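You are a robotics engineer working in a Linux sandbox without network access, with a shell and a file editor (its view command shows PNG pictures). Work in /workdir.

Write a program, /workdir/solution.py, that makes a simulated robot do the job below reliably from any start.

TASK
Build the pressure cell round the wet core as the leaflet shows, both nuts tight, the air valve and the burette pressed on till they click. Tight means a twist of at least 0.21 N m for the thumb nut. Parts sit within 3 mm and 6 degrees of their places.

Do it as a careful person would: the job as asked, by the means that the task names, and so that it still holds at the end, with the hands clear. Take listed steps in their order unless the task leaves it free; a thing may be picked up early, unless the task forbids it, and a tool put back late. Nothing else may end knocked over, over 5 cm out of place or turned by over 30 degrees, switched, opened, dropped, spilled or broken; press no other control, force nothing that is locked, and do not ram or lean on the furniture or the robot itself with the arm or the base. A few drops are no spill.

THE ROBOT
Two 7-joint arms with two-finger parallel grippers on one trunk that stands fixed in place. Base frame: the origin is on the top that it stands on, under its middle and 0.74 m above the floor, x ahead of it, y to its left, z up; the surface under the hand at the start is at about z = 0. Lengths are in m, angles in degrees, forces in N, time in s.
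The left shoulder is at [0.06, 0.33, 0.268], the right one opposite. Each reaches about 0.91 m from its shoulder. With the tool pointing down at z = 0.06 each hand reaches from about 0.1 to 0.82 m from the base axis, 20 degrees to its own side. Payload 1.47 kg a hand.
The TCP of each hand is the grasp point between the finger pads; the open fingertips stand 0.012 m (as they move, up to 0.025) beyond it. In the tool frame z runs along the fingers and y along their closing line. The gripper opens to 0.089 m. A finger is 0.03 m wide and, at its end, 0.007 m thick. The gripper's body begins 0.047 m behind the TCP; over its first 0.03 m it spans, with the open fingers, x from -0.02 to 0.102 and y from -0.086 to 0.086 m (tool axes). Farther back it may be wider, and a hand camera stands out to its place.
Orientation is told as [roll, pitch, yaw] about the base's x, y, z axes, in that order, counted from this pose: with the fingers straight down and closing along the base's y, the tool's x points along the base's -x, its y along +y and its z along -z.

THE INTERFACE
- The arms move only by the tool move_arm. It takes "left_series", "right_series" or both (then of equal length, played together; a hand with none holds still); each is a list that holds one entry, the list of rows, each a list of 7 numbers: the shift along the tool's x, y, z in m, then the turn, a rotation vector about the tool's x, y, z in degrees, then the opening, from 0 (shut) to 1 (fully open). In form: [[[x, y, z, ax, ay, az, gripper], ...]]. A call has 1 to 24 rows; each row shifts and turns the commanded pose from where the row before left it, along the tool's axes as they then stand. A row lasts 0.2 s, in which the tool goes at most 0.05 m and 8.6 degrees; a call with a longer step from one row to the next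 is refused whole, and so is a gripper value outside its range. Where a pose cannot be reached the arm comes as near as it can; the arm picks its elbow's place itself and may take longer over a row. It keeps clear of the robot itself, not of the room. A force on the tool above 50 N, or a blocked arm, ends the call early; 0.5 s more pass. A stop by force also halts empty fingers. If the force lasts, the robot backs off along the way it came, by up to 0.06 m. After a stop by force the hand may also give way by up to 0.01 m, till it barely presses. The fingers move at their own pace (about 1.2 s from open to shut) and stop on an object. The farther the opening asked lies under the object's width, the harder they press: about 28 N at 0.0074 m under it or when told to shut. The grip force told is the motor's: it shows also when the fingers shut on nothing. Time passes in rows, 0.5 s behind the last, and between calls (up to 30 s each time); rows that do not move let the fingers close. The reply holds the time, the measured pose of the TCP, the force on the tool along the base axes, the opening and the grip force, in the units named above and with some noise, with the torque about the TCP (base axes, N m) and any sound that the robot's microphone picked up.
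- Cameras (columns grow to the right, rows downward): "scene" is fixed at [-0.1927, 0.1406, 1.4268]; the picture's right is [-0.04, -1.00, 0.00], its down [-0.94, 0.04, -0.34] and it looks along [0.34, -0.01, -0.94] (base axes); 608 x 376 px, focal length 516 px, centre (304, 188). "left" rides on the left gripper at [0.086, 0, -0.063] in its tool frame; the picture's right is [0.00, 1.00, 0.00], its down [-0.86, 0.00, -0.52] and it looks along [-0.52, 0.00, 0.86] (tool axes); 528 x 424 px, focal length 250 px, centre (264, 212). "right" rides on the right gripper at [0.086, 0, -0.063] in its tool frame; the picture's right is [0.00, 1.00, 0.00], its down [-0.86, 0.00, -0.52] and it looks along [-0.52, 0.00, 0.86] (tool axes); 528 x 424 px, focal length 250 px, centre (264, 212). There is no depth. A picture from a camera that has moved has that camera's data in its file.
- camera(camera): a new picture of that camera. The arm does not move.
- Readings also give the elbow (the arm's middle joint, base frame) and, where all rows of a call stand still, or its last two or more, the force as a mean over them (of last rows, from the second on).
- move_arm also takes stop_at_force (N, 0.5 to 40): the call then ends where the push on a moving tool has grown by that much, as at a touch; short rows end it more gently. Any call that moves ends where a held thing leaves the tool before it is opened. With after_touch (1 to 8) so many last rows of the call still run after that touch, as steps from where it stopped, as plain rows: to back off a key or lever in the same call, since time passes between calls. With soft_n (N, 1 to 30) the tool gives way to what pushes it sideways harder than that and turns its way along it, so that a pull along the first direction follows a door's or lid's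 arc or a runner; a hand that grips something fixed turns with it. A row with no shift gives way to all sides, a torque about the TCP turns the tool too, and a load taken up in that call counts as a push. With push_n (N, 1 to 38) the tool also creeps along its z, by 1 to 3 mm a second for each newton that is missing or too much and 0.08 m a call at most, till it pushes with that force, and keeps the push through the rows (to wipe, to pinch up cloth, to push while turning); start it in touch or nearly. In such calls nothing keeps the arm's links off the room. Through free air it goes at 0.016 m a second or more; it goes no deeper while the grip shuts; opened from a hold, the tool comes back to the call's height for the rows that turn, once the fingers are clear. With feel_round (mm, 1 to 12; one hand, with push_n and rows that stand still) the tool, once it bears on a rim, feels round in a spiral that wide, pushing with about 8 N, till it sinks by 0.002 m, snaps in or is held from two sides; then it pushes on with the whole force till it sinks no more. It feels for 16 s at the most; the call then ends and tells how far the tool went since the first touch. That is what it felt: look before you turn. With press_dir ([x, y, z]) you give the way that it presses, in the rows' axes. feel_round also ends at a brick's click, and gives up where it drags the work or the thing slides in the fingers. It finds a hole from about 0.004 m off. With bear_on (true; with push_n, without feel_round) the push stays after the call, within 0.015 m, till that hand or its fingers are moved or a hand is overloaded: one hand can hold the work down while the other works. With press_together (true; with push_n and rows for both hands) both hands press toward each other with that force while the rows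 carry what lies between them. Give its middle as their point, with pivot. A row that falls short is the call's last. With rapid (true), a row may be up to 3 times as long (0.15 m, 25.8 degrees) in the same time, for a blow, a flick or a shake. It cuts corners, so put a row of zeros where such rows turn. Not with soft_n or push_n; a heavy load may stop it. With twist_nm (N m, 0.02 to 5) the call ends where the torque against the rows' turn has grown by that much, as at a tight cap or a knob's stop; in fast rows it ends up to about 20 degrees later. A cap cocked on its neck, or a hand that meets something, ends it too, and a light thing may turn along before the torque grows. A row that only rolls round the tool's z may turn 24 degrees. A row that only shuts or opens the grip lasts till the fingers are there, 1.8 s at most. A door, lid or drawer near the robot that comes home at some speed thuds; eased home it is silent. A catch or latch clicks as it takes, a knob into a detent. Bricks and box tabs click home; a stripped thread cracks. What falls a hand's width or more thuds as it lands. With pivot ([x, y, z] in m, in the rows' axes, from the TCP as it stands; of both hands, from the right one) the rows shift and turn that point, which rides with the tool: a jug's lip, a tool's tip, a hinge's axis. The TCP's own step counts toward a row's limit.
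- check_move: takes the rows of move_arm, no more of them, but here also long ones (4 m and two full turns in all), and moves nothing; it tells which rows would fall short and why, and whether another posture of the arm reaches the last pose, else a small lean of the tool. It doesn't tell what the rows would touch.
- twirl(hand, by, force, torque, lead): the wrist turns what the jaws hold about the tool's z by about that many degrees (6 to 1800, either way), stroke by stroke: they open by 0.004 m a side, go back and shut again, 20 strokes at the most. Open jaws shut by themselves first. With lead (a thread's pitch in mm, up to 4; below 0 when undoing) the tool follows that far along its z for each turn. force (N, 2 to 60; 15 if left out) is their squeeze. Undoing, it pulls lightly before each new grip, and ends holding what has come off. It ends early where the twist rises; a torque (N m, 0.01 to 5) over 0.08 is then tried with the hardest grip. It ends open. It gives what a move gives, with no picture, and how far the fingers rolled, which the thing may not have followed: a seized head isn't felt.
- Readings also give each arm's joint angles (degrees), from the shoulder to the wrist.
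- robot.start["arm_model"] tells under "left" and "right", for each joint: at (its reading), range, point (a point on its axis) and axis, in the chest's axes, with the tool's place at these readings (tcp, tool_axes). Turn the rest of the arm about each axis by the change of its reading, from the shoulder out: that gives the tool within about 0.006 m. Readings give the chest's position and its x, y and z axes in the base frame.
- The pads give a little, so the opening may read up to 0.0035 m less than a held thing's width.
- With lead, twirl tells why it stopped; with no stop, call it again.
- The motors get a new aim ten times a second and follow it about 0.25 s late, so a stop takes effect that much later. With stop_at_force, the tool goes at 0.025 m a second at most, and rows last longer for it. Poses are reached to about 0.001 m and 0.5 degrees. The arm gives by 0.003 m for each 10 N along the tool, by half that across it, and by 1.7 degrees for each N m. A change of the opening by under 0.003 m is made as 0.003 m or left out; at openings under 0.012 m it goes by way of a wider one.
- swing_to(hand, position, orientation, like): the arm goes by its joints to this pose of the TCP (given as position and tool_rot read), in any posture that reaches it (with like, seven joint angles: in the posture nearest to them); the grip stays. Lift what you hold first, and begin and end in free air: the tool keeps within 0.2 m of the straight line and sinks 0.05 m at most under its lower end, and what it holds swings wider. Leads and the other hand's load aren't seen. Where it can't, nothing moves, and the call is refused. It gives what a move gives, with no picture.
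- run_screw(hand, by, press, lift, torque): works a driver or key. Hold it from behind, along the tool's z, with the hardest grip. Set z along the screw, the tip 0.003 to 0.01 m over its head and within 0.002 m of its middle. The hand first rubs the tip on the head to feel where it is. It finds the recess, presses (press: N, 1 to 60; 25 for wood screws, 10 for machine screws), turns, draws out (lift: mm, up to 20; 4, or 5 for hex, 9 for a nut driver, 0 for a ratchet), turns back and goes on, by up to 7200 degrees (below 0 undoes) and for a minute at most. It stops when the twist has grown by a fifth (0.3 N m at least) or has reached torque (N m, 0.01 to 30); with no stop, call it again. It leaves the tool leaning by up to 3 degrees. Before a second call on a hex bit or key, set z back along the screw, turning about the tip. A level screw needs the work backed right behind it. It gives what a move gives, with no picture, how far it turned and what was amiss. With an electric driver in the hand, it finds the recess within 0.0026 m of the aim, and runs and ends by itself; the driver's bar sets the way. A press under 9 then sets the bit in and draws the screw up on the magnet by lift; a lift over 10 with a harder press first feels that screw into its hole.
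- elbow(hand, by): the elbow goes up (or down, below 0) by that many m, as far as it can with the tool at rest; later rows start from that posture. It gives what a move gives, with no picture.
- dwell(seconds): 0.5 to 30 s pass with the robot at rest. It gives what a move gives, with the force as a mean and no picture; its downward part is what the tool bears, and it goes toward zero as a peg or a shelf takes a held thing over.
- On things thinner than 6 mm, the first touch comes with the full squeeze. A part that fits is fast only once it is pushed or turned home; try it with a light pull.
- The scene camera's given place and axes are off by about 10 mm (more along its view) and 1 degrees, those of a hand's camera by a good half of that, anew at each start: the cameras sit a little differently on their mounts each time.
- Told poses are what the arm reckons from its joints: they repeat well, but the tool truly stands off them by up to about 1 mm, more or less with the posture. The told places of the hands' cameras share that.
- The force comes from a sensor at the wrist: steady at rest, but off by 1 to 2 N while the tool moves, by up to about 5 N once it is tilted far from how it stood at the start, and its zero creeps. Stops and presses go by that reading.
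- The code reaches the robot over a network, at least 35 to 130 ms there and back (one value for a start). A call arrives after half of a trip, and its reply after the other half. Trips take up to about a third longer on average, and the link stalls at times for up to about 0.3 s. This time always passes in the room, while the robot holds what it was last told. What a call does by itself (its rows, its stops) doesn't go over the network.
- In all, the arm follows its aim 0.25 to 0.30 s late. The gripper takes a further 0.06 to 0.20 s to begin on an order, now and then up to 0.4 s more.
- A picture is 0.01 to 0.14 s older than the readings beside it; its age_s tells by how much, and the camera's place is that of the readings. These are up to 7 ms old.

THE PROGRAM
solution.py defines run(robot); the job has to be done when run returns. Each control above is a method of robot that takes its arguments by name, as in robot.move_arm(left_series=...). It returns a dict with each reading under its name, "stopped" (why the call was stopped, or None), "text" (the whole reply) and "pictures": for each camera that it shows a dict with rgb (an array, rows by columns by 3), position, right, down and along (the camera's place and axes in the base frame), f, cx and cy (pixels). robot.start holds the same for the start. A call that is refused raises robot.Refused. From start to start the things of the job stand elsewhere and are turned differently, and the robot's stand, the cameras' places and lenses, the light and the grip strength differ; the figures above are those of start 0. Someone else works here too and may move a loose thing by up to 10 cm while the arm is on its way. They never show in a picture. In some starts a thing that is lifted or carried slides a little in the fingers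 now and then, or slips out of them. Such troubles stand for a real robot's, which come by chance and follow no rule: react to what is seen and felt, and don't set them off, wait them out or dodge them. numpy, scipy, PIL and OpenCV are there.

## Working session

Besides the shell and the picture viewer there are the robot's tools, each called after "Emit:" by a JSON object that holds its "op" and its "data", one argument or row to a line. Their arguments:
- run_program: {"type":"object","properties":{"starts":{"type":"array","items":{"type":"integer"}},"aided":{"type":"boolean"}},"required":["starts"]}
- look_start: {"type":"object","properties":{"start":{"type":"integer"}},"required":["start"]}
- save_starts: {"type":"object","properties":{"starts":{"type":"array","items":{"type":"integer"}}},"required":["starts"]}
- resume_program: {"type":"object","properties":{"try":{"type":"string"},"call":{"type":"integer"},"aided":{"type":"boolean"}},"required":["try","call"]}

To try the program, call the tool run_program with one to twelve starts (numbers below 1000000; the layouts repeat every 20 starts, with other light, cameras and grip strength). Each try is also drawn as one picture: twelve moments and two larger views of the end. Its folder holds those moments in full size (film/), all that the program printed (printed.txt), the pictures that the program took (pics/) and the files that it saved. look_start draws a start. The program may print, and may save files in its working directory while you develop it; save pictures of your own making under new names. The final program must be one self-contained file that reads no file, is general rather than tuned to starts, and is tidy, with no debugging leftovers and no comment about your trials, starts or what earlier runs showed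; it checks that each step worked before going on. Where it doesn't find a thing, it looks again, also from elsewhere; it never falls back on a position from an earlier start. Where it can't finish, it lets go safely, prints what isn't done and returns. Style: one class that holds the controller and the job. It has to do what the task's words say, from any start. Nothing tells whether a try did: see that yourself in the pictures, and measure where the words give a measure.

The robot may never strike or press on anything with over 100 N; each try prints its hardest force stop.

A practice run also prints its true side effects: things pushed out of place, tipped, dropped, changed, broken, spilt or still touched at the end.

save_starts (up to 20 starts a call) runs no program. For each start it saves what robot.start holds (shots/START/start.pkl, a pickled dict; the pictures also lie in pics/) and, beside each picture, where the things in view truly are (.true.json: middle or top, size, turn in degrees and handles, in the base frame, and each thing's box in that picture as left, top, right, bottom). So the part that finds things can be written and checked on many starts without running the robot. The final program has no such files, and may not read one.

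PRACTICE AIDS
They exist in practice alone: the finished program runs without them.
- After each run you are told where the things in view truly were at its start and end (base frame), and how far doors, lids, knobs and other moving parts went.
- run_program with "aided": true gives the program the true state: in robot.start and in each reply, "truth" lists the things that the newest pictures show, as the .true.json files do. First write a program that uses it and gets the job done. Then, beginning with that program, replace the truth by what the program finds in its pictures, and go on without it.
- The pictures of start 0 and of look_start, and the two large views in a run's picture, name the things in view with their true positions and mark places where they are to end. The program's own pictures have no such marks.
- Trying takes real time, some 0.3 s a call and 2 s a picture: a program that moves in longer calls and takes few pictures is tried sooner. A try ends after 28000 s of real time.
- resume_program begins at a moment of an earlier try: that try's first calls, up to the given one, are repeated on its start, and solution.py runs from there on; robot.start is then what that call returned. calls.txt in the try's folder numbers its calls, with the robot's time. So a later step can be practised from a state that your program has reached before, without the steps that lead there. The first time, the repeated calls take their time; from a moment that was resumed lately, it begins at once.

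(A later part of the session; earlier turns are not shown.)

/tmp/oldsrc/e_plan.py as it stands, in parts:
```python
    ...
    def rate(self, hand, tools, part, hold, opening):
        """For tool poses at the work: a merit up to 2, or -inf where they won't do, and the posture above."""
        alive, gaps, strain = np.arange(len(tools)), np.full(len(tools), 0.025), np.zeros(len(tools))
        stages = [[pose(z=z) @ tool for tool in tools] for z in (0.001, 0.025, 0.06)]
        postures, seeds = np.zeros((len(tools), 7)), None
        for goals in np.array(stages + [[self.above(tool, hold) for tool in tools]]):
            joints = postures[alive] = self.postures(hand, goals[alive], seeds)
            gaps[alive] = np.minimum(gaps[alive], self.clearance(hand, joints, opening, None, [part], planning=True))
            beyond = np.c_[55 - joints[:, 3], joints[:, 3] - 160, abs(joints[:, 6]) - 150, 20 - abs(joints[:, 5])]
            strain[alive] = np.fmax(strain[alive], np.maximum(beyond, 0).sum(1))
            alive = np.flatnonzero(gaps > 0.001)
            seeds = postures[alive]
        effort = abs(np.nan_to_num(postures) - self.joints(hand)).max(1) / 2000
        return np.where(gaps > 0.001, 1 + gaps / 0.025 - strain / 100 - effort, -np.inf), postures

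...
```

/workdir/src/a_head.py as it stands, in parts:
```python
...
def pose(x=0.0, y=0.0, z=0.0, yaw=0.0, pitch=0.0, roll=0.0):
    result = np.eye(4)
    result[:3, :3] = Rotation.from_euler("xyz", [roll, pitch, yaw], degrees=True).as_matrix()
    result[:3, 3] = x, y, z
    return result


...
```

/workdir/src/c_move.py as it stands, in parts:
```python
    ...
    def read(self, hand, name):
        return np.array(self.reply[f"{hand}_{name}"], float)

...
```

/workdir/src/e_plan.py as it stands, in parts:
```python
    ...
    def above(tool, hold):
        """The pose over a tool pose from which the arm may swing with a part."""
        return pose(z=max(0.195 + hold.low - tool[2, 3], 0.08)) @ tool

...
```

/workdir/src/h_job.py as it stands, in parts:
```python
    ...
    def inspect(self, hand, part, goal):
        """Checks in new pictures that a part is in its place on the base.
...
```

```bash
cd /workdir; wc solution.py; cd src; cat a_head.py d_init.py b_geom.py c_move.py e_plan.py
```

```text
 1424  9519 79217 solution.py
"""Builds the pressure cell round the wet core, in the order of the leaflet.

Poses are 4x4 matrices in the base frame. A shape is a list of solids in its
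own frame, and a body is a (pose, shape) pair. The same shapes serve to find
things in pictures and to keep the arms clear of them.
"""
import re
from collections import namedtuple
from dataclasses import make_dataclass
from itertools import chain, islice, product
from operator import itemgetter
from types import SimpleNamespace

import cv2
import numpy as np
from scipy.sparse.csgraph import dijkstra
from scipy.spatial.transform import Rotation

Solid = namedtuple("Solid", "middle half bore paint")

# A pixel carries one bit for each paint that it may show. The ranges are those of
# its lightness, redness and blueness, as logarithms against the green table.
TABLE, PAPER, BLUE, GREY, TAN, CREAM, BRASS, YELLOW, RED, BLACK, SOIL, STEEL, ANY = (1 << bit for bit in range(13))
TONES = {PAPER: ((-0.3, 2), (0.08, 0.22), (0.06, 0.24)), BLUE: ((-3, 2), (-2, 0.12), (0.38, 3)),
         GREY: ((-1.5, 0.6), (0, 0.15), (0.1, 0.32)), TAN: ((-1.1, 0.5), (0.25, 0.42), (-0.34, -0.08)),
         CREAM: ((-0.8, 2), (0.13, 0.31), (-0.22, 0.1)), BRASS: ((-2, 2), (0.05, 0.55), (-3, -0.28)),
         RED: ((-3, 1), (0.68, 3), (-0.6, 0.3)), BLACK: ((-4, -0.65), (-0.2, 0.22), (-0.35, 0.3)),
         SOIL: ((-2, -0.3), (0.42, 0.7), (-0.55, -0.1)), STEEL: ((-1.4, 2), (0.05, 0.3), (-0.28, 0.32)),
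         YELLOW: ((-1.2, 1), (0.15, 0.45), (-3, -0.4))}
GREENS = np.linspace(-0.24, 0.12, 37), np.linspace(-0.52, -0.16, 37)
CELL = 0.004
GROUND = np.stack(np.meshgrid(np.arange(-0.2, 1.0, CELL), np.arange(-0.6, 0.8, CELL), 0), -1)[:, :, 0]


def box(x0, x1, y0, y1, z0, z1, paint=ANY):
    low, high = np.array([x0, y0, z0], float), np.array([x1, y1, z1], float)
    return Solid((low + high) / 2, abs(high - low) / 2, None, paint)


def tube(radius, z0, z1, paint=ANY, bore=0.0, x=0.0):
    return box(x - radius, x + radius, -radius, radius, z0, z1, paint)._replace(bore=bore)


def pose(x=0.0, y=0.0, z=0.0, yaw=0.0, pitch=0.0, roll=0.0):
    result = np.eye(4)
    result[:3, :3] = Rotation.from_euler("xyz", [roll, pitch, yaw], degrees=True).as_matrix()
    result[:3, 3] = x, y, z
    return result


def nudge(step):
    """The pose of a shift and a rotation vector."""
    result = np.eye(4)
    result[:3, :3] = Rotation.from_rotvec(step[3:]).as_matrix()
    result[:3, 3] = step[:3]
    return result


def carry(frame, points):
    return points @ np.swapaxes(frame[..., :3, :3], -1, -2) + frame[..., None, :3, 3]


def length(vectors):
    return np.linalg.norm(vectors, axis=-1)


def extent(shape):
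    return max(length(solid.middle) + length(solid.half) for solid in shape)


def height(shape):
    return max(solid.middle[2] + solid.half[2] for solid in shape)


def heading(vector):
    return np.degrees(np.arctan2(vector[1], vector[0]))


def incline(frame):
    return np.degrees(np.arccos(np.clip(frame[2, 2], -1, 1)))


def wrap(degrees):
    return (degrees + 180) % 360 - 180


def about(point, change):
    """A change of pose, taken about a point in the room's axes."""
    return pose(*point) @ change @ pose(*-point)


inverse, first = np.linalg.inv, itemgetter(0)

HANDS = ("left", "right")
DOWN = pose(pitch=180)
FULL_OPENING = 0.0889
YAWS = range(0, 360, 15)
ARM_BALLS, MOST_BUMPS = 27, 5
STUD_X, PORT_X = 0.0475, 0.106
THREAD_MM, FREE_RUN = 1.0, 1900
TWIST_ASKED, TWIST_ENOUGH = 0.3, 0.23
TAPS = [np.eye(4)] + [pose(yaw=360 * i / count) @ pose(radius) @ pose(yaw=-360 * i / count)
                      for radius, count in ((0.001, 6), (0.0019, 11), (0.0028, 16)) for i in range(count)]

REST = np.array([0.0, -52, 0, 107, 0, 125, 0])
SURVEY = (("right", 0.42, 0.08, 70), ("right", 0.13, -0.14, 170), ("left", 0.55, 0.28, -60),
          ("left", 0.28, 0.48, -120), ("left", 0.2, 0.15, -150))
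WIDER_SURVEY = (("left", 0.72, 0.3, 0), ("left", 0.55, 0.55, 30), ("right", 0.3, -0.2, 100),
                ("right", 0.05, -0.12, 150), ("left", 0.1, 0.15, -120), ("right", 0.45, 0.1, 0))

FOOT = [tube(0.066, 0, 0.02), box(-0.125, -0.04, -0.055, 0.055, 0, 0.055)]
POST = [tube(0.046, 0, 0.04), box(-0.04, 0.04, -0.03, 0.03, 0.04, 0.085),
        box(-0.125, 0.055, -0.026, 0.026, 0.085, 0.115), box(-0.02, 0.016, -0.017, 0.017, 0.115, 1.2)]
BASE = [box(-0.075, 0.1357, -0.05, 0.05, 0, 0.007, BLUE),
        box(-0.063, 0.063, -0.0385, 0.0385, 0.007, 0.033, GREY), tube(0.0284, 0.0328, 0.033, GREY),
        tube(0.013, 0.007, 0.026, x=PORT_X), tube(0.003, 0.026, 0.037, x=PORT_X),
        tube(0.003, 0.033, 0.126, x=STUD_X), tube(0.003, 0.033, 0.126, x=-STUD_X),
        box(-0.098, -0.075, -0.012, 0.012, 0, 0.004), box(0.1357, 0.1587, -0.012, 0.012, 0, 0.004)]
SHEET = [box(-0.21, 0.21, 0, 0.3, -0.002, 0, PAPER)]
SHEET_LEAN, SHEET_FOLD = pose(roll=62), pose(y=0.3, roll=-141)

# pinch: the height on the axis that the pads take; low: how far over the part's lowest point the fingertips
# stay; width and wide: the opening on it and round it; wall: how far off the axis a ring is taken;
# final: whether the part can go onto its seat in this hold, or only be shifted; shut: the opening asked to grip.
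Hold = namedtuple("Hold", "pinch low width wide wall final shut", defaults=(0, True, 0))
# yaw: the side from which the tool comes; tilt: its lean about the closing line; aside: its shift along the pads.
Style = namedtuple("Style", "hold yaw tilt aside", defaults=(0, 0))
# seats: (x, z) of its foot on the base; lead: how far over its seat it meets what it goes into or onto.
Kind = make_dataclass("Kind", "name shape hold seats lead".split(), eq=False)

DISC = Kind("porous disc", [tube(0.0268, 0, 0.0105, TAN)], Hold(0.008, 0.0055, 0.053, 0.067), [(0, 0.030)], 0.004)
SLEEVE = Kind("seal sleeve", [tube(0.030, 0, 0.0145, BLACK, 0.0278)],
              Hold(0.012, 0.0085, 0.007, 0.022, 0.0266), [(0, 0.034)], 0.0065)
CORE = Kind("wet core", [tube(0.0267, 0, 0.050, STEEL), tube(0.025, 0.0499, 0.0503, SOIL)],
            Hold(0.036, 0.024, 0.053, 0.067), [(0, 0.041)], 0.0075)
COLLAR = Kind("seal collar", [tube(0.030, 0.0085, 0.013, RED, 0.0225), tube(0.030, 0, 0.0085, RED, 0.028)],
              Hold(0.011, 0.009, 0.013, 0.028, 0.0234), [(0, 0.0825)], 0.0085)
HEAD = Kind("cell head", [tube(0.030, 0, 0.012, CREAM), tube(0.014, 0.012, 0.026, CREAM),
                          tube(0.0048, 0.026, 0.036), box(-0.04, 0.04, -0.0065, 0.0065, 0.0004, 0.0116, CREAM),
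                          *(tube(0.011, 0, 0.012, CREAM, 0.0036, x) for x in (STUD_X, -STUD_X))],
            Hold(0.02, 0.014, 0.028, 0.042), [(0, 0.096)], 0.031)
SPACER = Kind("spacer", [tube(0.010, 0, 0.0098, STEEL, 0.004)],
              Hold(0.007, 0.002, 0.020, 0.034), [(STUD_X, 0.108), (-STUD_X, 0.108)], 0.019)
NUT = Kind("thumb nut", [tube(0.014, 0.005, 0.016, BRASS, 0.0032), tube(0.007, 0, 0.005, BRASS, 0.0032)],
           Hold(0.010, 0.003, 0.027, 0.041), [(STUD_X, 0.124), (-STUD_X, 0.124)], 0.003)
VALVE = Kind("air valve", [tube(0.011, 0, 0.028, BLUE), tube(0.006, 0.028, 0.033, BRASS),
                           tube(0.0034, 0.033, 0.045, BRASS)], Hold(0.024, 0.008, 0.022, 0.036), [(0, 0.122)], 0.01)
BURETTE = Kind("burette", [tube(0.013, 0, 0.02, BRASS), tube(0.0085, 0.02, 0.12), tube(0.0096, 0.12, 0.128, YELLOW)],
               Hold(0.085, 0.068, 0.017, 0.04), [(PORT_X, 0.028)], 0.01)
VALVE_BY_ENDS = Hold(0.0225, 0.002, 0.045, 0.057, final=False)
COLLAR_FROM_BELOW = Hold(0.002, 0.0055, 0.004, 0.02, 0.0285, final=False)
# Not a grip: one finger closes on the top of a disc or ring that stands on its edge, and pushes it over.
TOPPLE = Hold(0.006, 0.043, 0.075, FULL_OPENING, 0.031, final=False, shut=0.02)
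SHALLOW = (DISC, SLEEVE, COLLAR)
KINDS = (DISC, SLEEVE, CORE, COLLAR, HEAD, SPACER, NUT, VALVE, BURETTE)
CLICKING = (VALVE, BURETTE)
SEARCH_ORDER = (HEAD, CORE, DISC, COLLAR, SLEEVE, VALVE, BURETTE, NUT, SPACER)


class Unfinished(Exception):
    """A step that could not be done."""


class CellBuilder:
    """The controller and the job."""

    def __init__(self, robot):
        self.robot, self.reply = robot, robot.start
        self.chest = np.array(robot.start["chest position"], float)
        self.arms = {}
        for hand, side in zip(HANDS, (1, -1)):
            model = robot.start["arm_model"][hand]
            self.arms[hand] = SimpleNamespace(
                model=model, side=side, shoulder=self.chest + model["point"][1], aim=self.tool(hand),
                opening=min(self.width(hand), FULL_OPENING), load=None, parked=False,
                mount=inverse(self.tool(hand)) @ self.camera_pose(robot.start["pictures"][hand]))
        self.greens = dict.fromkeys(("scene", *HANDS), 0)
        self.overview = self.make_view("scene", robot.start["pictures"]["scene"])
        self.base = self.leaflet = None
        self.table = np.ones(GROUND.shape[:2], bool)
        self.floor, self.clicked, self.bumps = 0.28, False, 0
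        self.walls, self.views = [], []
        self.parts = [SimpleNamespace(kind=kind, shape=kind.shape, hold=kind.hold, pose=None, last=None, grasp=None,
                                      reach=None, fallen=False, askew=False, seated=False)
                      for kind in SEARCH_ORDER for _ in kind.seats]

    @staticmethod
    def camera_pose(picture):
        result = pose(*picture["position"])
        axes = np.transpose([picture["right"], picture["down"], picture["along"]])
        result[:3, :3] = Rotation.from_matrix(axes).as_matrix()
        return result

    def fixtures(self):
        """The robot's own stand and, once it is found, the leaflet."""
        result = [(np.eye(4), POST)] + [(pose(*arm.shoulder[:2]), FOOT) for arm in self.arms.values()]
        if self.leaflet is not None:
            result += [(self.leaflet, SHEET), (self.leaflet @ SHEET_FOLD, SHEET)]
        return result

    def bodies(self, without=()):
        """What stands on the table, as far as it is known."""
        result = [(part.pose, part.shape) for part in self.parts
                  if part.pose is not None and part.grasp is None and not any(part is skipped for skipped in without)]
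        return result + self.fixtures() + [(self.base, BASE)] * (self.base is not None)

    # ------------------------------------------------------------ geometry

    @staticmethod
    def distance(points, bodies):
        """Signed distance from each point to the nearest of the bodies."""
        nearest = np.full(points.shape[:-1], 1.0)
        for frame, shape in bodies:
            local = (points - frame[:3, 3]) @ frame[:3, :3]
            near = length(local) < extent(shape) + 0.15
            local, least = local[near], nearest[near]
            for middle, half, bore, _ in shape:
                out = abs(local - middle)
                if bore is None:
                    out -= half
                else:
                    radius = length(out[:, :2])
                    side = np.maximum(radius - half[0], bore - radius if bore else -1)
                    out = np.stack([side, out[:, 2] - half[2]], -1)
                least = np.minimum(least, length(np.maximum(out, 0)) + np.minimum(out.max(-1), 0))
            nearest[near] = least
        return nearest

    @staticmethod
    def trace(eye, rays, bodies, grow=0.0):
        """After how many lengths each ray from the eye meets a body, grown by so much, and the paint there."""
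        depths, paints = np.full(len(rays), np.inf), np.zeros(len(rays), np.uint16)
        units = rays / length(rays)[:, None]
        for frame, shape in bodies:
            origin = (eye - frame[:3, 3]) @ frame[:3, :3]
            passing = origin @ origin - (units @ (frame[:3, 3] - eye)) ** 2
            near = np.flatnonzero(passing < (extent(shape) + abs(grow)) ** 2)
            ray = rays[near] @ frame[:3, :3] + 1e-12
            flat = (ray[:, :2] ** 2).sum(1)
            for middle, half, bore, paint in shape if len(near) else ():
                start = origin - middle
                a, b = (-half - grow - start) / ray, (half + grow - start) / ray
                enter, leave = np.maximum(np.minimum(a, b).max(1), 0), np.maximum(a, b).min(1)
                if bore is not None:
                    closest = -(ray[:, :2] @ start[:2]) / flat
                    miss = start[:2] @ start[:2] - closest ** 2 * flat
                    outer, inner = (np.sqrt(np.maximum(r * r - miss, 0) / flat)
                                    for r in (half[0] + grow, max(bore - grow, 0) if bore else 0))
                    enter, leave = np.maximum(enter, closest - outer), np.minimum(leave, closest + outer)
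                    enter = np.where(abs(enter - closest) < inner, closest + inner, enter)
                hit = (enter < leave) & (enter < depths[near]) & (half.min() + grow > 0)
                depths[near[hit]], paints[near[hit]] = enter[hit], paint
        return depths, paints

    @staticmethod
    def balls(shape):
        """Rows of (x, y, z, radius) that roughly fill a shape."""
        rows = []
        for middle, half, bore, _ in shape:
            radius = half.min()
            spans = [np.linspace(radius - h, h - radius, int(np.ceil(1.2 * (h / radius - 1))) + 1) for h in half]
            rows += [[*(middle + at), radius] for at in product(*spans)
                     if bore is None or np.hypot(*at[:2]) <= half[0] - radius + 0.002]
        return np.array(rows)

    @staticmethod
    def fingertip(opening):
        """How far the fingertips stand beyond the TCP."""
        return np.sqrt(0.055 ** 2 - (opening / 2 - 0.009) ** 2) - 0.03

    def finger_shape(self, opening):
        pad, tip = opening / 2, self.fingertip(opening)
        return [solid for side in (-1, 1) for solid in (
            box(-0.015, 0.015, side * pad, side * (pad + 0.007), tip - 0.016, tip),
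            box(-0.015, 0.015, side * pad, side * (pad + 0.0135), tip - 0.055, tip - 0.014),
            box(-0.016, 0.016, side * (pad + 0.006), side * (pad + 0.028), tip - 0.07, tip - 0.042),
            box(-0.016, 0.016, side * (pad + 0.012), side * (pad + 0.045), -0.085, -0.042))]

    def hand_shape(self, hand, opening):
        x, y, z = self.arms[hand].mount[:3, 3]
        return self.finger_shape(opening) + [
            box(-0.023, 0.035, -0.052, 0.052, -0.067, -0.046), box(-0.023, 0.029, -0.052, 0.052, -0.1, -0.047),
            box(-0.038, 0.038, -0.04, 0.04, -0.17, -0.085), box(-0.058, -0.03, -0.019, 0.019, -0.122, -0.08),
            box(0.03, x, -0.012, 0.012, -0.14, -0.1),
            box(x - 0.02, x + 0.025, y - 0.025, y + 0.025, z - 0.045, z + 0.012)]

    # ---------------------------------------------------------- kinematics

    def forward(self, hand, joints):
        """Tool poses, joint axes and points on these axes for rows of joint angles."""
        model = self.arms[hand].model
        turn = np.tile(np.eye(3), (len(joints), 1, 1))
        shift = np.tile(self.chest, (len(joints), 1))
        axes, points = [], []
        for axis, point, angle in zip(model["axis"], model["point"], np.radians(joints - model["at"]).T):
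< truncated lines 297-475 >
...ve(hand, shift @ goal, 0.005, force=12)
            elif "out of reach" in self.reply["text"]:
                self.move(hand, arm.aim @ pose(z=-0.005), 0.005, force=8)
                self.move(hand, pose(z=(goal - arm.aim)[2, 3]) @ arm.aim)

    def grip(self, hand, opening):
        """Sets the fingers and returns the opening that they come to."""
        arm = self.arms[hand]
        arm.opening = float(np.clip(opening, 0, FULL_OPENING))
        if self.play(hand, [[0] * 6 + [arm.opening / FULL_OPENING]]):
            arm.aim = self.tool(hand)
        return self.width(hand)

    def width(self, hand):
        return float(self.read(hand, "gripper_width"))

    def swing(self, hand, joints, goal=None):
        goal = self.forward(hand, joints[None])[0][0] if goal is None else goal
        angles = Rotation.from_matrix((goal @ DOWN)[:3, :3]).as_euler("xyz", degrees=True)
        try:
            self.reply = self.robot.swing_to(hand=hand, position=goal[:3, 3].tolist(), orientation=angles.tolist(),
                                             like=joints.tolist())
        except self.robot.Refused:
            return False
        self.bumps += self.bumped()
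        arrived = not self.reply["stopped"] and length((self.tool(hand) - goal)[:3, 3]) < 0.005
        self.arms[hand].aim = goal if arrived else self.tool(hand)
        return arrived

    def vias(self, hand, ends):
        """Postures by which the arm might get from one posture to another."""
        tools = self.forward(hand, ends)[0]
        raised = self.postures(hand, [pose(z=z) @ tool for z in (0.08, 0.17) for tool in tools], np.tile(ends, (2, 1)))
        folded = [[bearing, shoulder, 0, elbow, 0, 180 - shoulder - elbow, roll]
                  for bearing in np.linspace(*ends[:, 0], 3) for roll in np.linspace(*ends[:, 6], 3)
                  for shoulder, elbow in ((-35, 120), (-10, 95), (5, 70))]
        scatter = np.random.default_rng(0).uniform([-15, -45, -40, -20, -70], [15, 10, 10, 20, 70], (120, 5))
        strewn = np.linspace(*ends, len(scatter))
        strewn[:, [0, 1, 3, 5, 6]] += scatter
        strewn[:, 5] -= scatter[:, 1] + scatter[:, 2]
        vias, (low, high) = np.vstack([raised, folded, strewn]), np.transpose(self.arms[hand].model["range"])
        return vias[((vias > low + 4) & (vias < high - 4)).all(1)]

    def routes(self, hand, end):
        """Yields lists of postures that lead to the end through free air, the short ones first."""
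        arm, start = self.arms[hand], self.joints(hand)
        load, known = arm.load and (arm.load.grasp, arm.load.shape), {}

        def gaps(joints):
            return self.clearance(hand, joints, self.width(hand), load, floor=self.floor)

        def free(i, j, margin):
            """Whether a swing keeps this margin, or nearly what the nearer of its ends has."""
            if (i, j) not in known:
                known[i, j] = gaps(np.linspace(nodes[i], nodes[j], int(abs(nodes[j] - nodes[i]).max() / 5) + 3))
            return known[i, j].min() > min(margin, known[i, j][[0, -1]].min() - 0.003)

        nodes = np.array([start, end])
        if free(0, 1, 0.025):
            yield [end]
        nodes = np.vstack([nodes, self.vias(hand, nodes)])
        nodes = nodes[(gaps(nodes) > 0.015) | (np.arange(len(nodes)) < 2)]
        for margin in (0.025, 0.008):
            costs = length(nodes[:, None] - nodes) + 60
            for _ in range(300):
                onward, path = dijkstra(costs, indices=1, return_predecessors=True)[1], [0]
                if onward[0] < 0:
                    break
                while path[-1] != 1:
                    path.append(onward[path[-1]])
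                legs = sorted(zip(path, path[1:]), key=lambda leg: leg not in known)
                blocked = next((leg for leg in legs if not free(*leg, margin)), None)
                if blocked is None:
                    yield list(nodes[path[1:]])
                i, j = blocked or legs[0]
                costs[i, j] = costs[j, i] = np.inf

    def swing_along(self, hand, joints, goal=None):
        """Swings the arm to a posture through free air; False where no way is found or the arm is stopped."""
        if self.bumps >= MOST_BUMPS:
            return False
        for route in islice(self.routes(hand, joints), 3):
            before, vias = self.joints(hand), []
            for start, end in zip([before] + route, route):
                vias += list(np.linspace(start, end, int(abs(end - start)[0] / 70) + 2)[1:])
            if all(self.swing(hand, via) for via in vias[:-1]) and self.swing(hand, joints, goal):
                return True
            if abs(self.joints(hand) - before).max() > 1:
                break
        return False

    def park(self, hand):
        """Draws an arm back over its own foot."""
        arm = self.arms[hand]
        if not arm.parked:
            rests = np.array([[bearing, *REST[1:6], roll] for bearing in range(-45, 46, 15)
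                              for roll in (self.joints(hand)[6], -130, 0, 130)])
            merits = np.minimum(self.clearance(hand, rests, arm.opening, planning=True), 0.08)
            merits -= 2e-4 * abs(rests[:, 0]) + 3e-5 * abs(rests[:, 6] - self.joints(hand)[6])
            arm.parked = any(self.swing_along(hand, rests[best]) for best in np.argsort(-merits)[:3])
        return arm.parked

    def travel(self, hand, joints, goal):
        """Parks the other arm and swings this one to a tool pose, in the given posture."""
        if not self.park(self.other(hand)) and not self.arms[hand].load and self.park(hand):
            self.park(self.other(hand))
        self.arms[hand].parked = False
        return self.swing_along(hand, joints, goal)

    def look_at(self, hand, target, distance, bearing, slant):
        """Takes a picture of a point from about this side; None where no such place is free."""
        goals = [pose(*target, bearing + turn, -lean) @ DOWN @ pose(z=-distance - back, yaw=90)
                 @ inverse(self.arms[hand].mount)
                 for turn in (0, 20, -20, 45, -45, 80, -80, 130, -130, 180)
                 for back in (0, 0.06) for lean in (slant, 25, 40)]
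        joints = self.postures(hand, goals)
        gaps = self.clearance(hand, joints, self.arms[hand].opening, planning=True, floor=self.floor)
        for best in np.flatnonzero(gaps > 0.03)[:12:4]:
            if self.travel(hand, joints[best], goals[best]):
                return self.look(hand)
        return None

    # ------------------------------------------------------------ planning

    @staticmethod
    def stance(frame):
        """1 for a part that stands upright, 0 for one that lies and -1 for one that is upside down."""
        return round(frame[2, 2])

    def on_edge(self, part):
        return part.kind in SHALLOW and self.stance(part.pose) == 0

    def styles(self, part):
        """Ways to take a part, with what each costs."""
        hold, stance = part.kind.hold, self.stance(part.pose)
        if self.on_edge(part):
            return {Style(TOPPLE._replace(low=TOPPLE.low - abs(tilt) / 3000, wall=face * side * TOPPLE.wall),
                          180 + 90 * side, tilt): abs(tilt) / 40 for tilt in range(-30, 31, 15)
                    for side in (1, -1) for face in ((1,) if part.kind is COLLAR else (1, -1))}
        if stance < 0 and part.kind is COLLAR:
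            return {Style(COLLAR_FROM_BELOW, yaw, tilt, 0.011 * np.sign(tilt)): abs(tilt - 45) / 100
                    for yaw in YAWS for tilt in (35, 45, 55, -35)}
        hold = hold._replace(final=not part.askew)
        deep = hold._replace(low=0.002)
        if stance == 0:
            ways = [(deep, 0, 0)]
            if part.kind is VALVE:
                ways += [(deep._replace(pinch=0.013, final=False), 0, 0.1), (VALVE_BY_ENDS, 90, 0.3),
                         (VALVE_BY_ENDS._replace(low=0.0085), 90, 0.5)]
            return {Style(each, yaw + turn, tilt): cost + abs(tilt - 38) / 200
                    for each, yaw, cost in ways for turn in (0, 180) for tilt in range(-50, 51, 5)}
        hold = hold if stance == 1 else deep
        leaning = deep._replace(final=False) if part.kind in SHALLOW else hold
        ways = [(hold, 0, 0)] + [(hold, 0, aside) for aside in (0.009, -0.009) if not hold.wall]
        ways += [(leaning, tilt, 0) for tilt in (15, -15, 30, -30, 45, -45) if not hold.wall or abs(tilt) < 45]
        return {Style(each, yaw, tilt, aside): abs(tilt) / 40 + 70 * abs(aside)
                for yaw in YAWS for each, tilt, aside in ways}

    def grasp_pose(self, part, style):
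        """The tool pose that takes a part in this style."""
        (hold, yaw, tilt, aside), stance = style, self.stance(part.pose)
        depth = {1: hold.pinch, 0: part.shape[0].half[0], -1: height(part.shape) - hold.pinch}[stance] - hold.low
        cos, sin = np.cos(np.radians(tilt)), abs(np.sin(np.radians(tilt)))
        if not (aside or hold.wall):
            aside = np.sign(tilt) * np.clip(0.015 - depth / (cos + sin), 0, 0.011)
        along = self.fingertip(hold.width) - (depth - (0.015 - np.sign(tilt) * aside) * sin) / cos
        bearing, lean = heading(part.pose[:, 2]), incline(part.pose) - 90 * (1 - stance)
        level = pose(*(part.pose @ pose(z=hold.pinch))[:3, 3], bearing, lean) @ pose(yaw=-bearing * abs(stance))
        return level @ pose(yaw=yaw, pitch=tilt) @ DOWN @ pose(aside, -hold.wall, -along)

    def grasp(self, tool, part):
        """A part's pose in the tool's frame. One that is upside down is spun so that it lies down under the tool."""
        result = inverse(tool) @ part.pose
        return result @ pose(yaw=heading(result[2])) if self.stance(part.pose) < 0 else result

    @staticmethod
    def above(tool, hold):
        """The pose over a tool pose from which the arm may swing with a part."""
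        return pose(z=max(0.195 + hold.low - tool[2, 3], 0.08)) @ tool

    def rate(self, hand, tools, part, hold, opening):
        """For tool poses at the work: a merit up to 2, or -inf where they won't do, and the posture above."""
        alive, gaps, strain = np.arange(len(tools)), np.full(len(tools), 0.025), np.zeros(len(tools))
        lifts = np.array([self.above(tool, hold) - tool for tool in tools])
        postures, seeds = np.zeros((len(tools), 7)), None
        for share in (0, 0.15, 0.33, 0.5, 0.67, 1):
            goals = pose(z=0.001) @ tools + share * lifts
            joints = postures[alive] = self.postures(hand, goals[alive], seeds)
            gaps[alive] = np.minimum(gaps[alive], self.clearance(hand, joints, opening, None, [part], planning=True))
            beyond = np.c_[55 - joints[:, 3], joints[:, 3] - 160, abs(joints[:, 6]) - 150, 20 - abs(joints[:, 5])]
            strain[alive] = np.fmax(strain[alive], np.maximum(beyond, 0).sum(1))
            alive = np.flatnonzero(gaps > 0.001)
            seeds = postures[alive]
        effort = abs(np.nan_to_num(postures) - self.joints(hand)).max(1) / 2000
        return np.where(gaps > 0.001, 1 + gaps / 0.025 - strain / 100 - effort, -np.inf), postures

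    def placings(self, hand, part, hold, grasp, goals):
        """(merit, goal, posture above it) for the goals at which a hand can set a part down, the best first."""
        tools = pose(z=0.003 if hold.wall else 0) @ goals @ inverse(grasp)
        usable = tools[:, 2, 2] < -0.4
        if not usable.any():
            return []
        merits, postures = self.rate(hand, tools[usable], part, hold, hold.wide - 0.005)
        return sorted((row for row in zip(merits, goals[usable], postures) if row[0] > 0), key=first, reverse=True)

    def destinations(self, part, seat):
        """Yields sets of poses for a part, the better sets first.

        They are at its seat, if one is given, upright at clear spots, lying there so that it can be stood up next,
        and lying anyhow.
        """
        yaws = () if seat is None else (0, 180) if part.kind is HEAD else YAWS
        yield np.reshape([seat @ pose(yaw=yaw) for yaw in yaws], (-1, 4, 4))
        inside = CELL * cv2.distanceTransform(np.pad(self.table, 1).astype(np.uint8), cv2.DIST_L2, 3)[1:-1, 1:-1]
        merit = np.minimum(np.minimum(self.distance(GROUND, self.bodies([part])), inside - 0.05), 0.08)
        merit -= 0.15 * length(GROUND - self.base[:3, 3])
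        for arm in self.arms.values():
            merit -= np.maximum(0.28 - length(GROUND - arm.shoulder * [1, 1, 0]), 0)
        spots = []
        for _ in range(3):
            spots.append(GROUND.reshape(-1, 3)[merit.argmax()])
            merit[length(GROUND - spots[-1]) < 0.1] = -np.inf
        yield np.array([pose(*spot, yaw) for spot in spots for yaw in YAWS])
        if self.stance(part.pose) < 1:
            goals = np.array([pose(*spot, yaw) @ self.laid(part.kind) for spot in spots for yaw in YAWS])
            lying = [SimpleNamespace(**dict(vars(part), pose=goal)) for goal in goals]
            style = min(self.styles(lying[0]).items(), key=itemgetter(1))[0]
            tools = [self.grasp_pose(each, style) for each in lying]
            yield goals[np.max([self.rate(hand, tools, part, style.hold, style.hold.wide)[0] for hand in HANDS], 0) > 0]
            yield goals

    def plan(self, part, seat, shunned):
        """The hand and style to take a part with, so that it can be set down too, and the posture over it; or None."""
        costs, options = self.styles(part), []
        for hand, hold in product(HANDS, {style.hold for style in costs}):
            styles = [style for style in costs if style.hold == hold and (hand, style) not in shunned]
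            tools = [self.grasp_pose(part, style) for style in styles]
            if styles:
                merits, postures = self.rate(hand, tools, part, hold, hold.wide)
                options += [(merit - costs[style] - 0.1 * self.arms[hand].parked, hand, style, tool, posture)
                            for merit, style, tool, posture in zip(merits, styles, tools, postures) if merit > -np.inf]
        options.sort(key=first, reverse=True)
        if options and self.on_edge(part):
            return itemgetter(1, 2, 4)(options[0])
        round_about = self.stance(part.pose) and part.kind is not HEAD
        for detour, goals in enumerate(self.destinations(part, seat)):
            best, known = (-np.inf,), {}
            for merit, hand, style, tool, posture in options:
                key = hand, style._replace(yaw=0) if round_about else style
                if (detour or style.hold.final) and merit + 1.9 > best[0] and key not in known:
                    known[key] = self.placings(hand, part, style.hold, self.grasp(tool, part), goals)
                    if known[key]:
                        best = max(best, (merit + known[key][0][0], hand, style, posture), key=first)
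            if best[0] > -np.inf:
                return best[1:]
        return None
```

```bash
cd /workdir/src; cat h_job.py z_run.py
```

```text
    # ------------------------------------------------------------ handling

    def holds(self, hand, part):
        return abs(self.width(hand) - part.hold.width) < 0.003 + 0.05 * part.hold.width

    def in_reach(self, hand, goal):
        series = [np.array(self.rows_to(hand, goal, 0.02), float).tolist()]
        return "fall short" not in self.robot.check_move(**{hand + "_series": series})["text"]

    def close_in(self, hand, part, style):
        """Lowers the open fingers round a part, measuring it on the way; False where that comes to nothing."""
        planned, views = part.pose, []
        for lift in (0.06, 0, 0):
            views.append(self.look(hand))
            self.recheck(views[-1])
            if part.pose is None:
                return False
            if self.measure(part, views[-2:], (7, 5, 3, 2)) < 0.25 or length((part.pose - planned)[:3, 3]) > 0.012:
                self.lose(part, planned)
                return False
            if len(views) == 2 and part.kind is NUT and part.fallen and not part.seated and self.rejudge(part, views):
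                return False
            tool = self.grasp_pose(part, style)
            if lift and not self.in_reach(hand, tool):
                return False
            tool = pose(z=lift) @ tool
            self.move(hand, tool, 0.03 if lift else 0.005, force=8 * (lift == 0), rest=2 * (lift > 0))
            if length((self.tool(hand) - tool)[:3, 3]) > 0.002:
                return False
        return True

    def approach(self, hand, part, style, posture):
        """Brings the open fingers round a part; where that fails, the hand stays clear of it."""
        part.hold = style.hold
        above = self.above(self.grasp_pose(part, style), part.hold)
        if not self.travel(hand, posture, above):
            return False
        self.grip(hand, part.hold.wide)
        if self.close_in(hand, part, style):
            return True
        self.move(hand, pose(z=max(above[2, 3] - self.tool(hand)[2, 3], 0)) @ self.arms[hand].aim)
        return False

    def pick(self, hand, part, style, posture):
        """Takes a part and lifts it; False where that comes to nothing."""
        if not self.approach(hand, part, style, posture):
            return False
        self.grip(hand, part.hold.shut)
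        if self.holds(hand, part):
            self.measure(part, [self.look(hand)], (7, 5, 3, 2, 2), gripped=True)
            part.grasp, self.arms[hand].load, self.views = self.grasp(self.tool(hand), part), part, []
        else:
            self.grip(hand, part.hold.wide)
            self.lose(part, part.pose, fallen=True)
        self.rise(hand, part.hold)
        return part.grasp is not None

    def look_at_load(self, hand):
        """Takes a picture and measures in it how the held part sits in the fingers."""
        part, view = self.arms[hand].load, self.look(hand)
        held = view.frame @ part.grasp
        pivot = view.frame @ pose(*(part.grasp @ pose(z=part.hold.pinch))[:3, 3])
        spin, others = 0.02 * (part.kind is HEAD), self.bodies()
        slid, share = self.fit(held, part.shape, [view], [0.002, 0.0005, 0, 0, 0, spin], (9, 6, 4, 3, 2), others, pivot)
        if length((slid - held)[:3, 3] @ view.frame[:3, :3:2]) > 0.0007 or share < 0.5:
            fits = [self.fit(pose(z=-drop) @ held, part.shape, [view], [0.002, 0.0004, 0.003, 0.003, 0.06, spin],
                             (12, 9, 6, 4, 3, 2), others, pose(z=-drop) @ pivot) for drop in (0, 0.006, 0.012, 0.018)]
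            slid = next(frame for frame, share in fits if share > max(best for _, best in fits) - 0.15)
        part.grasp = inverse(view.frame) @ slid
        view.fingers.append((slid, part.shape))
        return view

    def proud(self, hand, goal):
        """How far the held part stands over its goal."""
        return (self.tool(hand) @ self.arms[hand].load.grasp - goal)[2, 3]

    def push_down(self, hand, way, force):
        return self.move(hand, pose(z=-way) @ self.arms[hand].aim, 0.002, force)

    def tap_in(self, hand, goal, taps):
        """Taps on a seat, and round it, till the held part sinks in; True if it does."""
        part = self.arms[hand].load
        kind, tool = part.kind, goal @ inverse(part.grasp)
        near = 0.012 if kind is SPACER else 0.0074 if kind in CLICKING else min(0.0025, kind.lead / 2)
        for tap in taps:
            offset = self.settle(hand, pose(z=kind.lead + 0.003) @ tap @ tool)
            self.move(hand, pose(z=-0.004) @ offset @ tap @ tool, 0.0015, force=10 if kind in CLICKING else 4)
            proud = self.proud(hand, goal)
            if kind not in CLICKING and min(near, 0.0045) < proud < kind.lead - 0.0035:
                self.push_down(hand, proud + 0.005, 12)
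            if not self.holds(hand, part):
                break
            if self.clicked or self.proud(hand, goal) < near:
                return True
            self.move(hand, pose(z=kind.lead + 0.003 - self.proud(hand, goal)) @ self.arms[hand].aim, 0.005)
        return False

    def press_home(self, hand, goal):
        """Presses the held part on, harder and harder, till it clicks."""
        for force in (14, 20, 26, 32, 38):
            self.push_down(hand, 0.016, force)
            if self.clicked:
                self.push_down(hand, 0.012, force)
            if self.clicked or self.proud(hand, goal) < -0.004:
                break
        return self.clicked

    def insert(self, hand, part, goal):
        """Lowers the held part onto its seat; returns the seat as it was measured, or None."""
        kind, views, place = part.kind, [self.look_at_load(hand)], inverse(self.base) @ goal
        for count in (7, 18, len(TAPS)):
            self.move(hand, pose(z=kind.lead + 0.006) @ goal @ inverse(part.grasp), 0.03, rest=2)
            if not self.holds(hand, part):
                break
            views, self.clicked = [views[0], self.look_at_load(hand)], False
            goal = self.fit(self.base, BASE, views, [0.002, 0.002, 0.001, 0.001, 0.001, 0.005], (6, 4, 3, 2, 2),
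                            self.bodies(), pose(*goal[:3, 3]))[0] @ place
            if self.tap_in(hand, goal, TAPS[:count]) and (kind not in CLICKING or self.press_home(hand, goal)):
                return goal
            self.move(hand, pose(z=kind.lead + 0.006 - self.proud(hand, goal)) @ self.arms[hand].aim, 0.005)
        return None

    def release(self, hand, frame):
        """Lets the held part go where it is, and draws back."""
        arm = self.arms[hand]
        part, arm.load = arm.load, None
        part.pose, part.grasp, part.askew, part.fallen, self.views = frame, None, False, True, []
        self.grip(hand, part.hold.wide - 0.005)
        if frame is not None and self.on_edge(part):
            self.move(hand, arm.aim @ pose(z=-0.02), 0.005)
        self.rise(hand, part.hold)

    def shows(self, part, frame, views):
        """Whether the pictures show a part at about this pose on the base, where it is then measured."""
        part.pose = frame
        score = self.match([(view, view.paints) for view in views], frame, part.shape, 0.002, mounted=True)[0]
        return score > 0.2 and self.measure(part, views, (5, 4, 3, 2), lean=0.2 * (part.kind is VALVE)) > 0.25

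    def inspect(self, hand, part, goal):
        """Checks in new pictures that a part is in its place on the base.

        One that is in doubt is looked at from two more sides, and so is the valve, which can click on at a slant.
        """
        views, bearing = [self.look(hand)], heading(goal[:3, 3] - self.arms[hand].shoulder)
        found = part.kind is not VALVE and self.shows(part, goal, views)
        if not found:
            more = [self.look_at(hand, goal[:3, 3], 0.22, bearing + turn, 40) for turn in (-45, 45)]
            found = self.shows(part, goal, [view for view in more if view] or views)
        if found:
            part.seated = length((part.pose - goal)[:3, 3]) < 0.003 and incline(part.pose) < 3.2
        else:
            self.lose(part, goal, fallen=True)

    def deliver(self, hand, part, seat):
        """Takes the held part to its seat or, failing that, to a clear spot or back."""
        for detour, goals in enumerate(chain(self.destinations(part, seat), [part.pose[None]])):
            ways = self.placings(hand, part, part.hold, part.grasp, goals) if detour or part.hold.final else []
            for _, goal, posture in ways[:9:3]:
                if not self.holds(hand, part):
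                    break
                if not self.travel(hand, posture, self.above(goal @ inverse(part.grasp), part.hold)):
                    continue
                if not self.in_reach(hand, goal @ inverse(part.grasp)):
                    continue
                if detour:
                    self.look_at_load(hand)
                    self.move(hand, pose(z=0.015) @ goal @ inverse(part.grasp), 0.03)
                    self.push_down(hand, 0.025, 4)
                    if self.holds(hand, part):
                        return self.release(hand, goal)
                    break
                goal = self.insert(hand, part, goal)
                if goal is not None:
                    self.release(hand, goal)
                    return self.inspect(hand, part, goal)
                self.rise(hand, part.hold)
                break
        if self.holds(hand, part):
            raise Unfinished(f"the {part.kind.name} could not be set down")
        place = self.tool(hand)
        self.release(hand, None)
        self.lose(part, place, fallen=True)

    def make_room(self, part):
        """Moves the tallest of the loose things round a part to a clear spot."""
        near = [other for other in self.parts if other is not part and other.pose is not None and not other.seated
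                and length((other.pose - part.pose)[:2, 3]) < 0.12]
        other = max(near, key=lambda other: height(other.shape), default=None)
        way = other and self.plan(other, None, set())
        if way and self.pick(way[0], other, *way[1:]):
            self.deliver(way[0], other, None)

    # ----------------------------------------------------------------- job

    def install(self, kind, place):
        """Puts one part of a kind in its place on the base."""
        shunned, hand = set(), "left"
        for _ in range(15):
            parts = [part for part in self.parts if part.kind is kind and not part.seated]
            self.find_parts(hand, parts)
            part = min(parts, key=lambda part: part.pose is None)
            if part.pose is None:
                raise Unfinished(f"the {kind.name} was not found")
            way, before = self.plan(part, self.base @ place, shunned), part.pose
            if way is None:
                if not shunned:
                    self.make_room(part)
                self.lose(part, before, fallen=True)
                shunned.clear()
                continue
            hand, style, posture = way
            if self.pick(hand, part, style, posture):
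                self.deliver(hand, part, self.base @ place)
            if part.pose is None or length((part.pose - before)[:3, 3]) > 0.015:
                shunned.clear()
            else:
                shunned |= {(hand, style._replace(yaw=(style.yaw + turn) % 360, tilt=style.tilt + lean))
                            for turn in (-30, -15, 0, 15, 30) for lean in (-5, 0, 5)}
            if part.seated:
                return
        raise Unfinished(f"the {kind.name} could not be brought into its place")

    def reach_nut(self, nut):
        """Brings a hand's open fingers round a nut on its stud; returns that hand and the posture over it."""
        styles = [Style(NUT.hold, yaw) for yaw in YAWS]
        tools, options = [self.grasp_pose(nut, style) for style in styles], []
        for hand in HANDS:
            merits, postures = self.rate(hand, tools, nut, NUT.hold, NUT.hold.wide)
            bonus = np.maximum(merits, 0).mean() - 0.15 * self.arms[hand].parked
            ways = [(merit + bonus - abs(posture[6]) / 300, hand, style, posture)
                    for merit, style, posture in zip(merits, styles, postures) if merit > 0]
            options += sorted(ways, key=first, reverse=True)[:6:3]
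        for _, hand, style, posture in sorted(options, key=first, reverse=True):
            if self.approach(hand, nut, style, posture):
                return hand, posture, self.grasp_pose(nut, style)
            if nut.pose is None:
                break
        raise Unfinished("a thumb nut could not be reached")

    def twirl(self, nut, degrees):
        """Turns a nut on by up to so many degrees; returns how far the fingers went and the twist that stopped them."""
        if nut.reach is None:
            hand, posture, tool = self.reach_nut(nut)
        else:
            hand, posture, tool = nut.reach
            if not (self.travel(hand, posture, self.above(tool, NUT.hold))
                    and self.move(hand, pose(z=0.02) @ tool) and self.move(hand, tool, 0.005, force=8)):
                raise Unfinished("a thumb nut could not be reached")
        rolled, stopped = 0, ""
        while degrees - rolled > 20 and not stopped:
            self.reply = self.robot.twirl(hand=hand, by=min(degrees - rolled, 1800), force=20, torque=TWIST_ASKED,
                                          lead=THREAD_MM)
            rolled, stopped = rolled + abs(self.reply["fingers rolled"]), self.reply["stopped"] or ""
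        sunk = pose(z=-rolled / 360 * THREAD_MM / 1000)
        nut.pose, nut.reach = sunk @ nut.pose, (hand, posture, sunk @ tool)
        self.arms[hand].aim = self.tool(hand)
        self.grip(hand, NUT.hold.wide)
        self.rise(hand, NUT.hold)
        told = re.search(r"([\d.]+) N m", stopped)
        return rolled, TWIST_ASKED if "rose to the torque" in stopped else float(told[1]) if told else 0.0

    def tighten(self):
        """Runs both nuts down evenly, so that the head stays level, till neither turns any more."""
        nuts = [part for part in self.parts if part.kind is NUT]
        for nut in nuts:
            self.twirl(nut, FREE_RUN)
        for _ in range(8):
            results = [self.twirl(nut, 240) for nut in nuts]
            if all(rolled < 60 and twist > TWIST_ENOUGH for rolled, twist in results):
                break
        else:
            raise Unfinished("the thumb nuts did not come tight")
        if any(nut.pose[2, 3] > NUT.seats[0][1] - 0.003 for nut in nuts):
            raise Unfinished("a thumb nut has jammed high on its stud")

    def stand_back(self):
        """Sets down what is still held and draws both arms back."""
        for hand in sorted(HANDS, key=lambda hand: self.arms[hand].parked):
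            part = self.arms[hand].load
            if part:
                self.push_down(hand, self.tool(hand)[2, 3], 4)
                self.release(hand, self.tool(hand) @ part.grasp)
            self.park(hand)

    def build(self):
        steps = [(f"fit the {kind.name}", self.install, kind, pose(x, 0, z)) for kind in KINDS for x, z in kind.seats]
        steps.insert(-len(CLICKING), ("tighten the thumb nuts", self.tighten))
        steps.insert(0, ("find the base", self.learn_room))
        try:
            while steps:
                _, action, *arguments = steps[0]
                action(*arguments)
                steps.pop(0)
        except (Unfinished, self.robot.Refused) as trouble:
            print(f"Stopped: {trouble}. Not done: {', '.join(step[0] for step in steps)}.")
        self.stand_back()


def run(robot):
    CellBuilder(robot).build()
```

```bash
cd /workdir/src; python - <<'E'
from ed import edit
import inspect
print(inspect.getsource(edit))
s=open('e_plan.py').read()
s=s.replace("""        lifts = np.array([self.above(tool, hold) - tool for tool in tools])
""","""        stages = [[pose(z=z) @ tool for tool in tools] for z in (0.001, 0.025, 0.06)]
""").replace("""        for share in (0, 0.15, 0.33, 0.5, 0.67, 1):
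            goals = pose(z=0.001) @ tools + share * lifts
""","""        for goals in np.array(stages + [[self.above(tool, hold) for tool in tools]]):
""")
open('e_plan.py','w').write(s)
E
diff ../src_bak_051/e_plan.py e_plan.py; sed -n 1,90p c_move.py
```

```text
def edit(f,*pairs):
    s=open(f).read()
    for a,b in pairs:
        if isinstance(a,tuple):
            i=s.index(a[0]);j=s.index(a[1],i) if a[1] else len(s);s=s[:i]+b+s[j:]
        else:
            assert s.count(a)==1,(f,a,s.count(a));s=s.replace(a,b)
    open(f,'w').write(s)

87c87,88
<         They are at its seat, upright at clear spots, lying there so that it can be stood up next, and lying anyhow.
---
>         They are at its seat, if one is given, upright at clear spots, lying there so that it can be stood up next,
>         and lying anyhow.
89c90,91
<         yield np.array([seat @ pose(yaw=yaw) for yaw in ((0, 180) if part.kind is HEAD else YAWS)])
---
>         yaws = () if seat is None else (0, 180) if part.kind is HEAD else YAWS
>         yield np.reshape([seat @ pose(yaw=yaw) for yaw in yaws], (-1, 4, 4))

    # -------------------------------------------------------------- motion

    @staticmethod
    def other(hand):
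        return HANDS[hand == "left"]

    def read(self, hand, name):
        return np.array(self.reply[f"{hand}_{name}"], float)

    def tool(self, hand):
        roll, pitch, yaw = self.read(hand, "tool_rot")
        return pose(*self.read(hand, "position"), yaw, pitch, roll) @ DOWN

    def joints(self, hand):
        return self.read(hand, "joint angles")

    def rows_to(self, hand, goal, step, start=None):
        arm = self.arms[hand]
        change = inverse(arm.aim if start is None else start) @ goal
        turn = Rotation.from_matrix(change[:3, :3]).as_rotvec()
        count = int(np.ceil(max(length(change[:3, 3]) / step, np.degrees(length(turn)) / 8, 1)))
        shifts = Rotation.from_rotvec(-np.outer(np.arange(count) / count, turn)).apply(change[:3, 3] / count)
        return [[*shift, *np.degrees(turn / count), arm.opening / FULL_OPENING] for shift in shifts]

    def play(self, hand, rows, **options):
        """Runs rows and returns why they were stopped, or None."""
        for at in range(0, len(rows), 24):
            series = [np.array(rows[at:at + 24], float).tolist()]
            self.reply = self.robot.move_arm(**{hand + "_series": series}, **options)
            self.clicked |= any(word in str(self.reply.get("heard")) for word in ("snap", "click"))
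            if self.reply["stopped"]:
                break
        return self.reply["stopped"]

    def move(self, hand, goal, step=0.04, force=None, rest=0):
        """Takes the tool straight to a pose; True if it got there, False if it was stopped."""
        arm = self.arms[hand]
        rows = self.rows_to(hand, goal, step) + [[0] * 6 + [arm.opening / FULL_OPENING]] * rest
        stopped = self.play(hand, rows, **({"stop_at_force": force} if force else {}))
        reached, way = self.tool(hand), goal[:3, 3] - arm.aim[:3, 3]
        if stopped and "row's line" in self.reply["text"] and length(way) > 1e-4:
            goal = pose(*way * ((reached - goal)[:3, 3] @ way) / (way @ way)) @ goal
        elif stopped:
            goal = reached
        astray = length((reached - goal)[:3, 3]) > 0.005 or abs(reached - goal).max() > 0.04
        arm.aim = reached if astray else goal
        return not (stopped or astray)

    def settle(self, hand, goal):
        """Takes the tool to a pose and works off what it falls short; returns how far its aim is off."""
        offset = np.zeros(3)
        for _ in range(3):
            self.move(hand, pose(*offset) @ goal, rest=1)
            error = (goal - self.tool(hand))[:3, 3]
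            if not 0.0002 < length(error[:2]) < 0.003:
                break
            offset += 0.8 * error
        return pose(*(self.arms[hand].aim - self.tool(hand))[:3, 3])

    def bumped(self):
        return "force" in (self.reply["stopped"] or "")

    def rise(self, hand, hold):
        """Lifts the tool clear of the work.

        Where it catches, it is eased out a little to one side or another. Where the robot keeps it off its own
        stand, it is drawn back along the fingers first.
        """
        arm = self.arms[hand]
        goal = self.above(arm.aim, hold)
        self.move(hand, goal)
        caught = self.tool(hand)
        for shift in TAPS[-16::4]:
            if self.bumped():
                self.move(hand, shift @ caught, 0.002, force=8)
                self.move(hand, shift @ goal, 0.005, force=12)
            elif "out of reach" in self.reply["text"]:
                self.move(hand, arm.aim @ pose(z=-0.005), 0.005, force=8)
                self.move(hand, pose(z=(goal - arm.aim)[2, 3]) @ arm.aim)

    def grip(self, hand, opening):
        """Sets the fingers and returns the opening that they come to."""
        arm = self.arms[hand]
        arm.opening = float(np.clip(opening, 0, FULL_OPENING))
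        if self.play(hand, [[0] * 6 + [arm.opening / FULL_OPENING]]):
            arm.aim = self.tool(hand)
        return self.width(hand)

    def width(self, hand):
```

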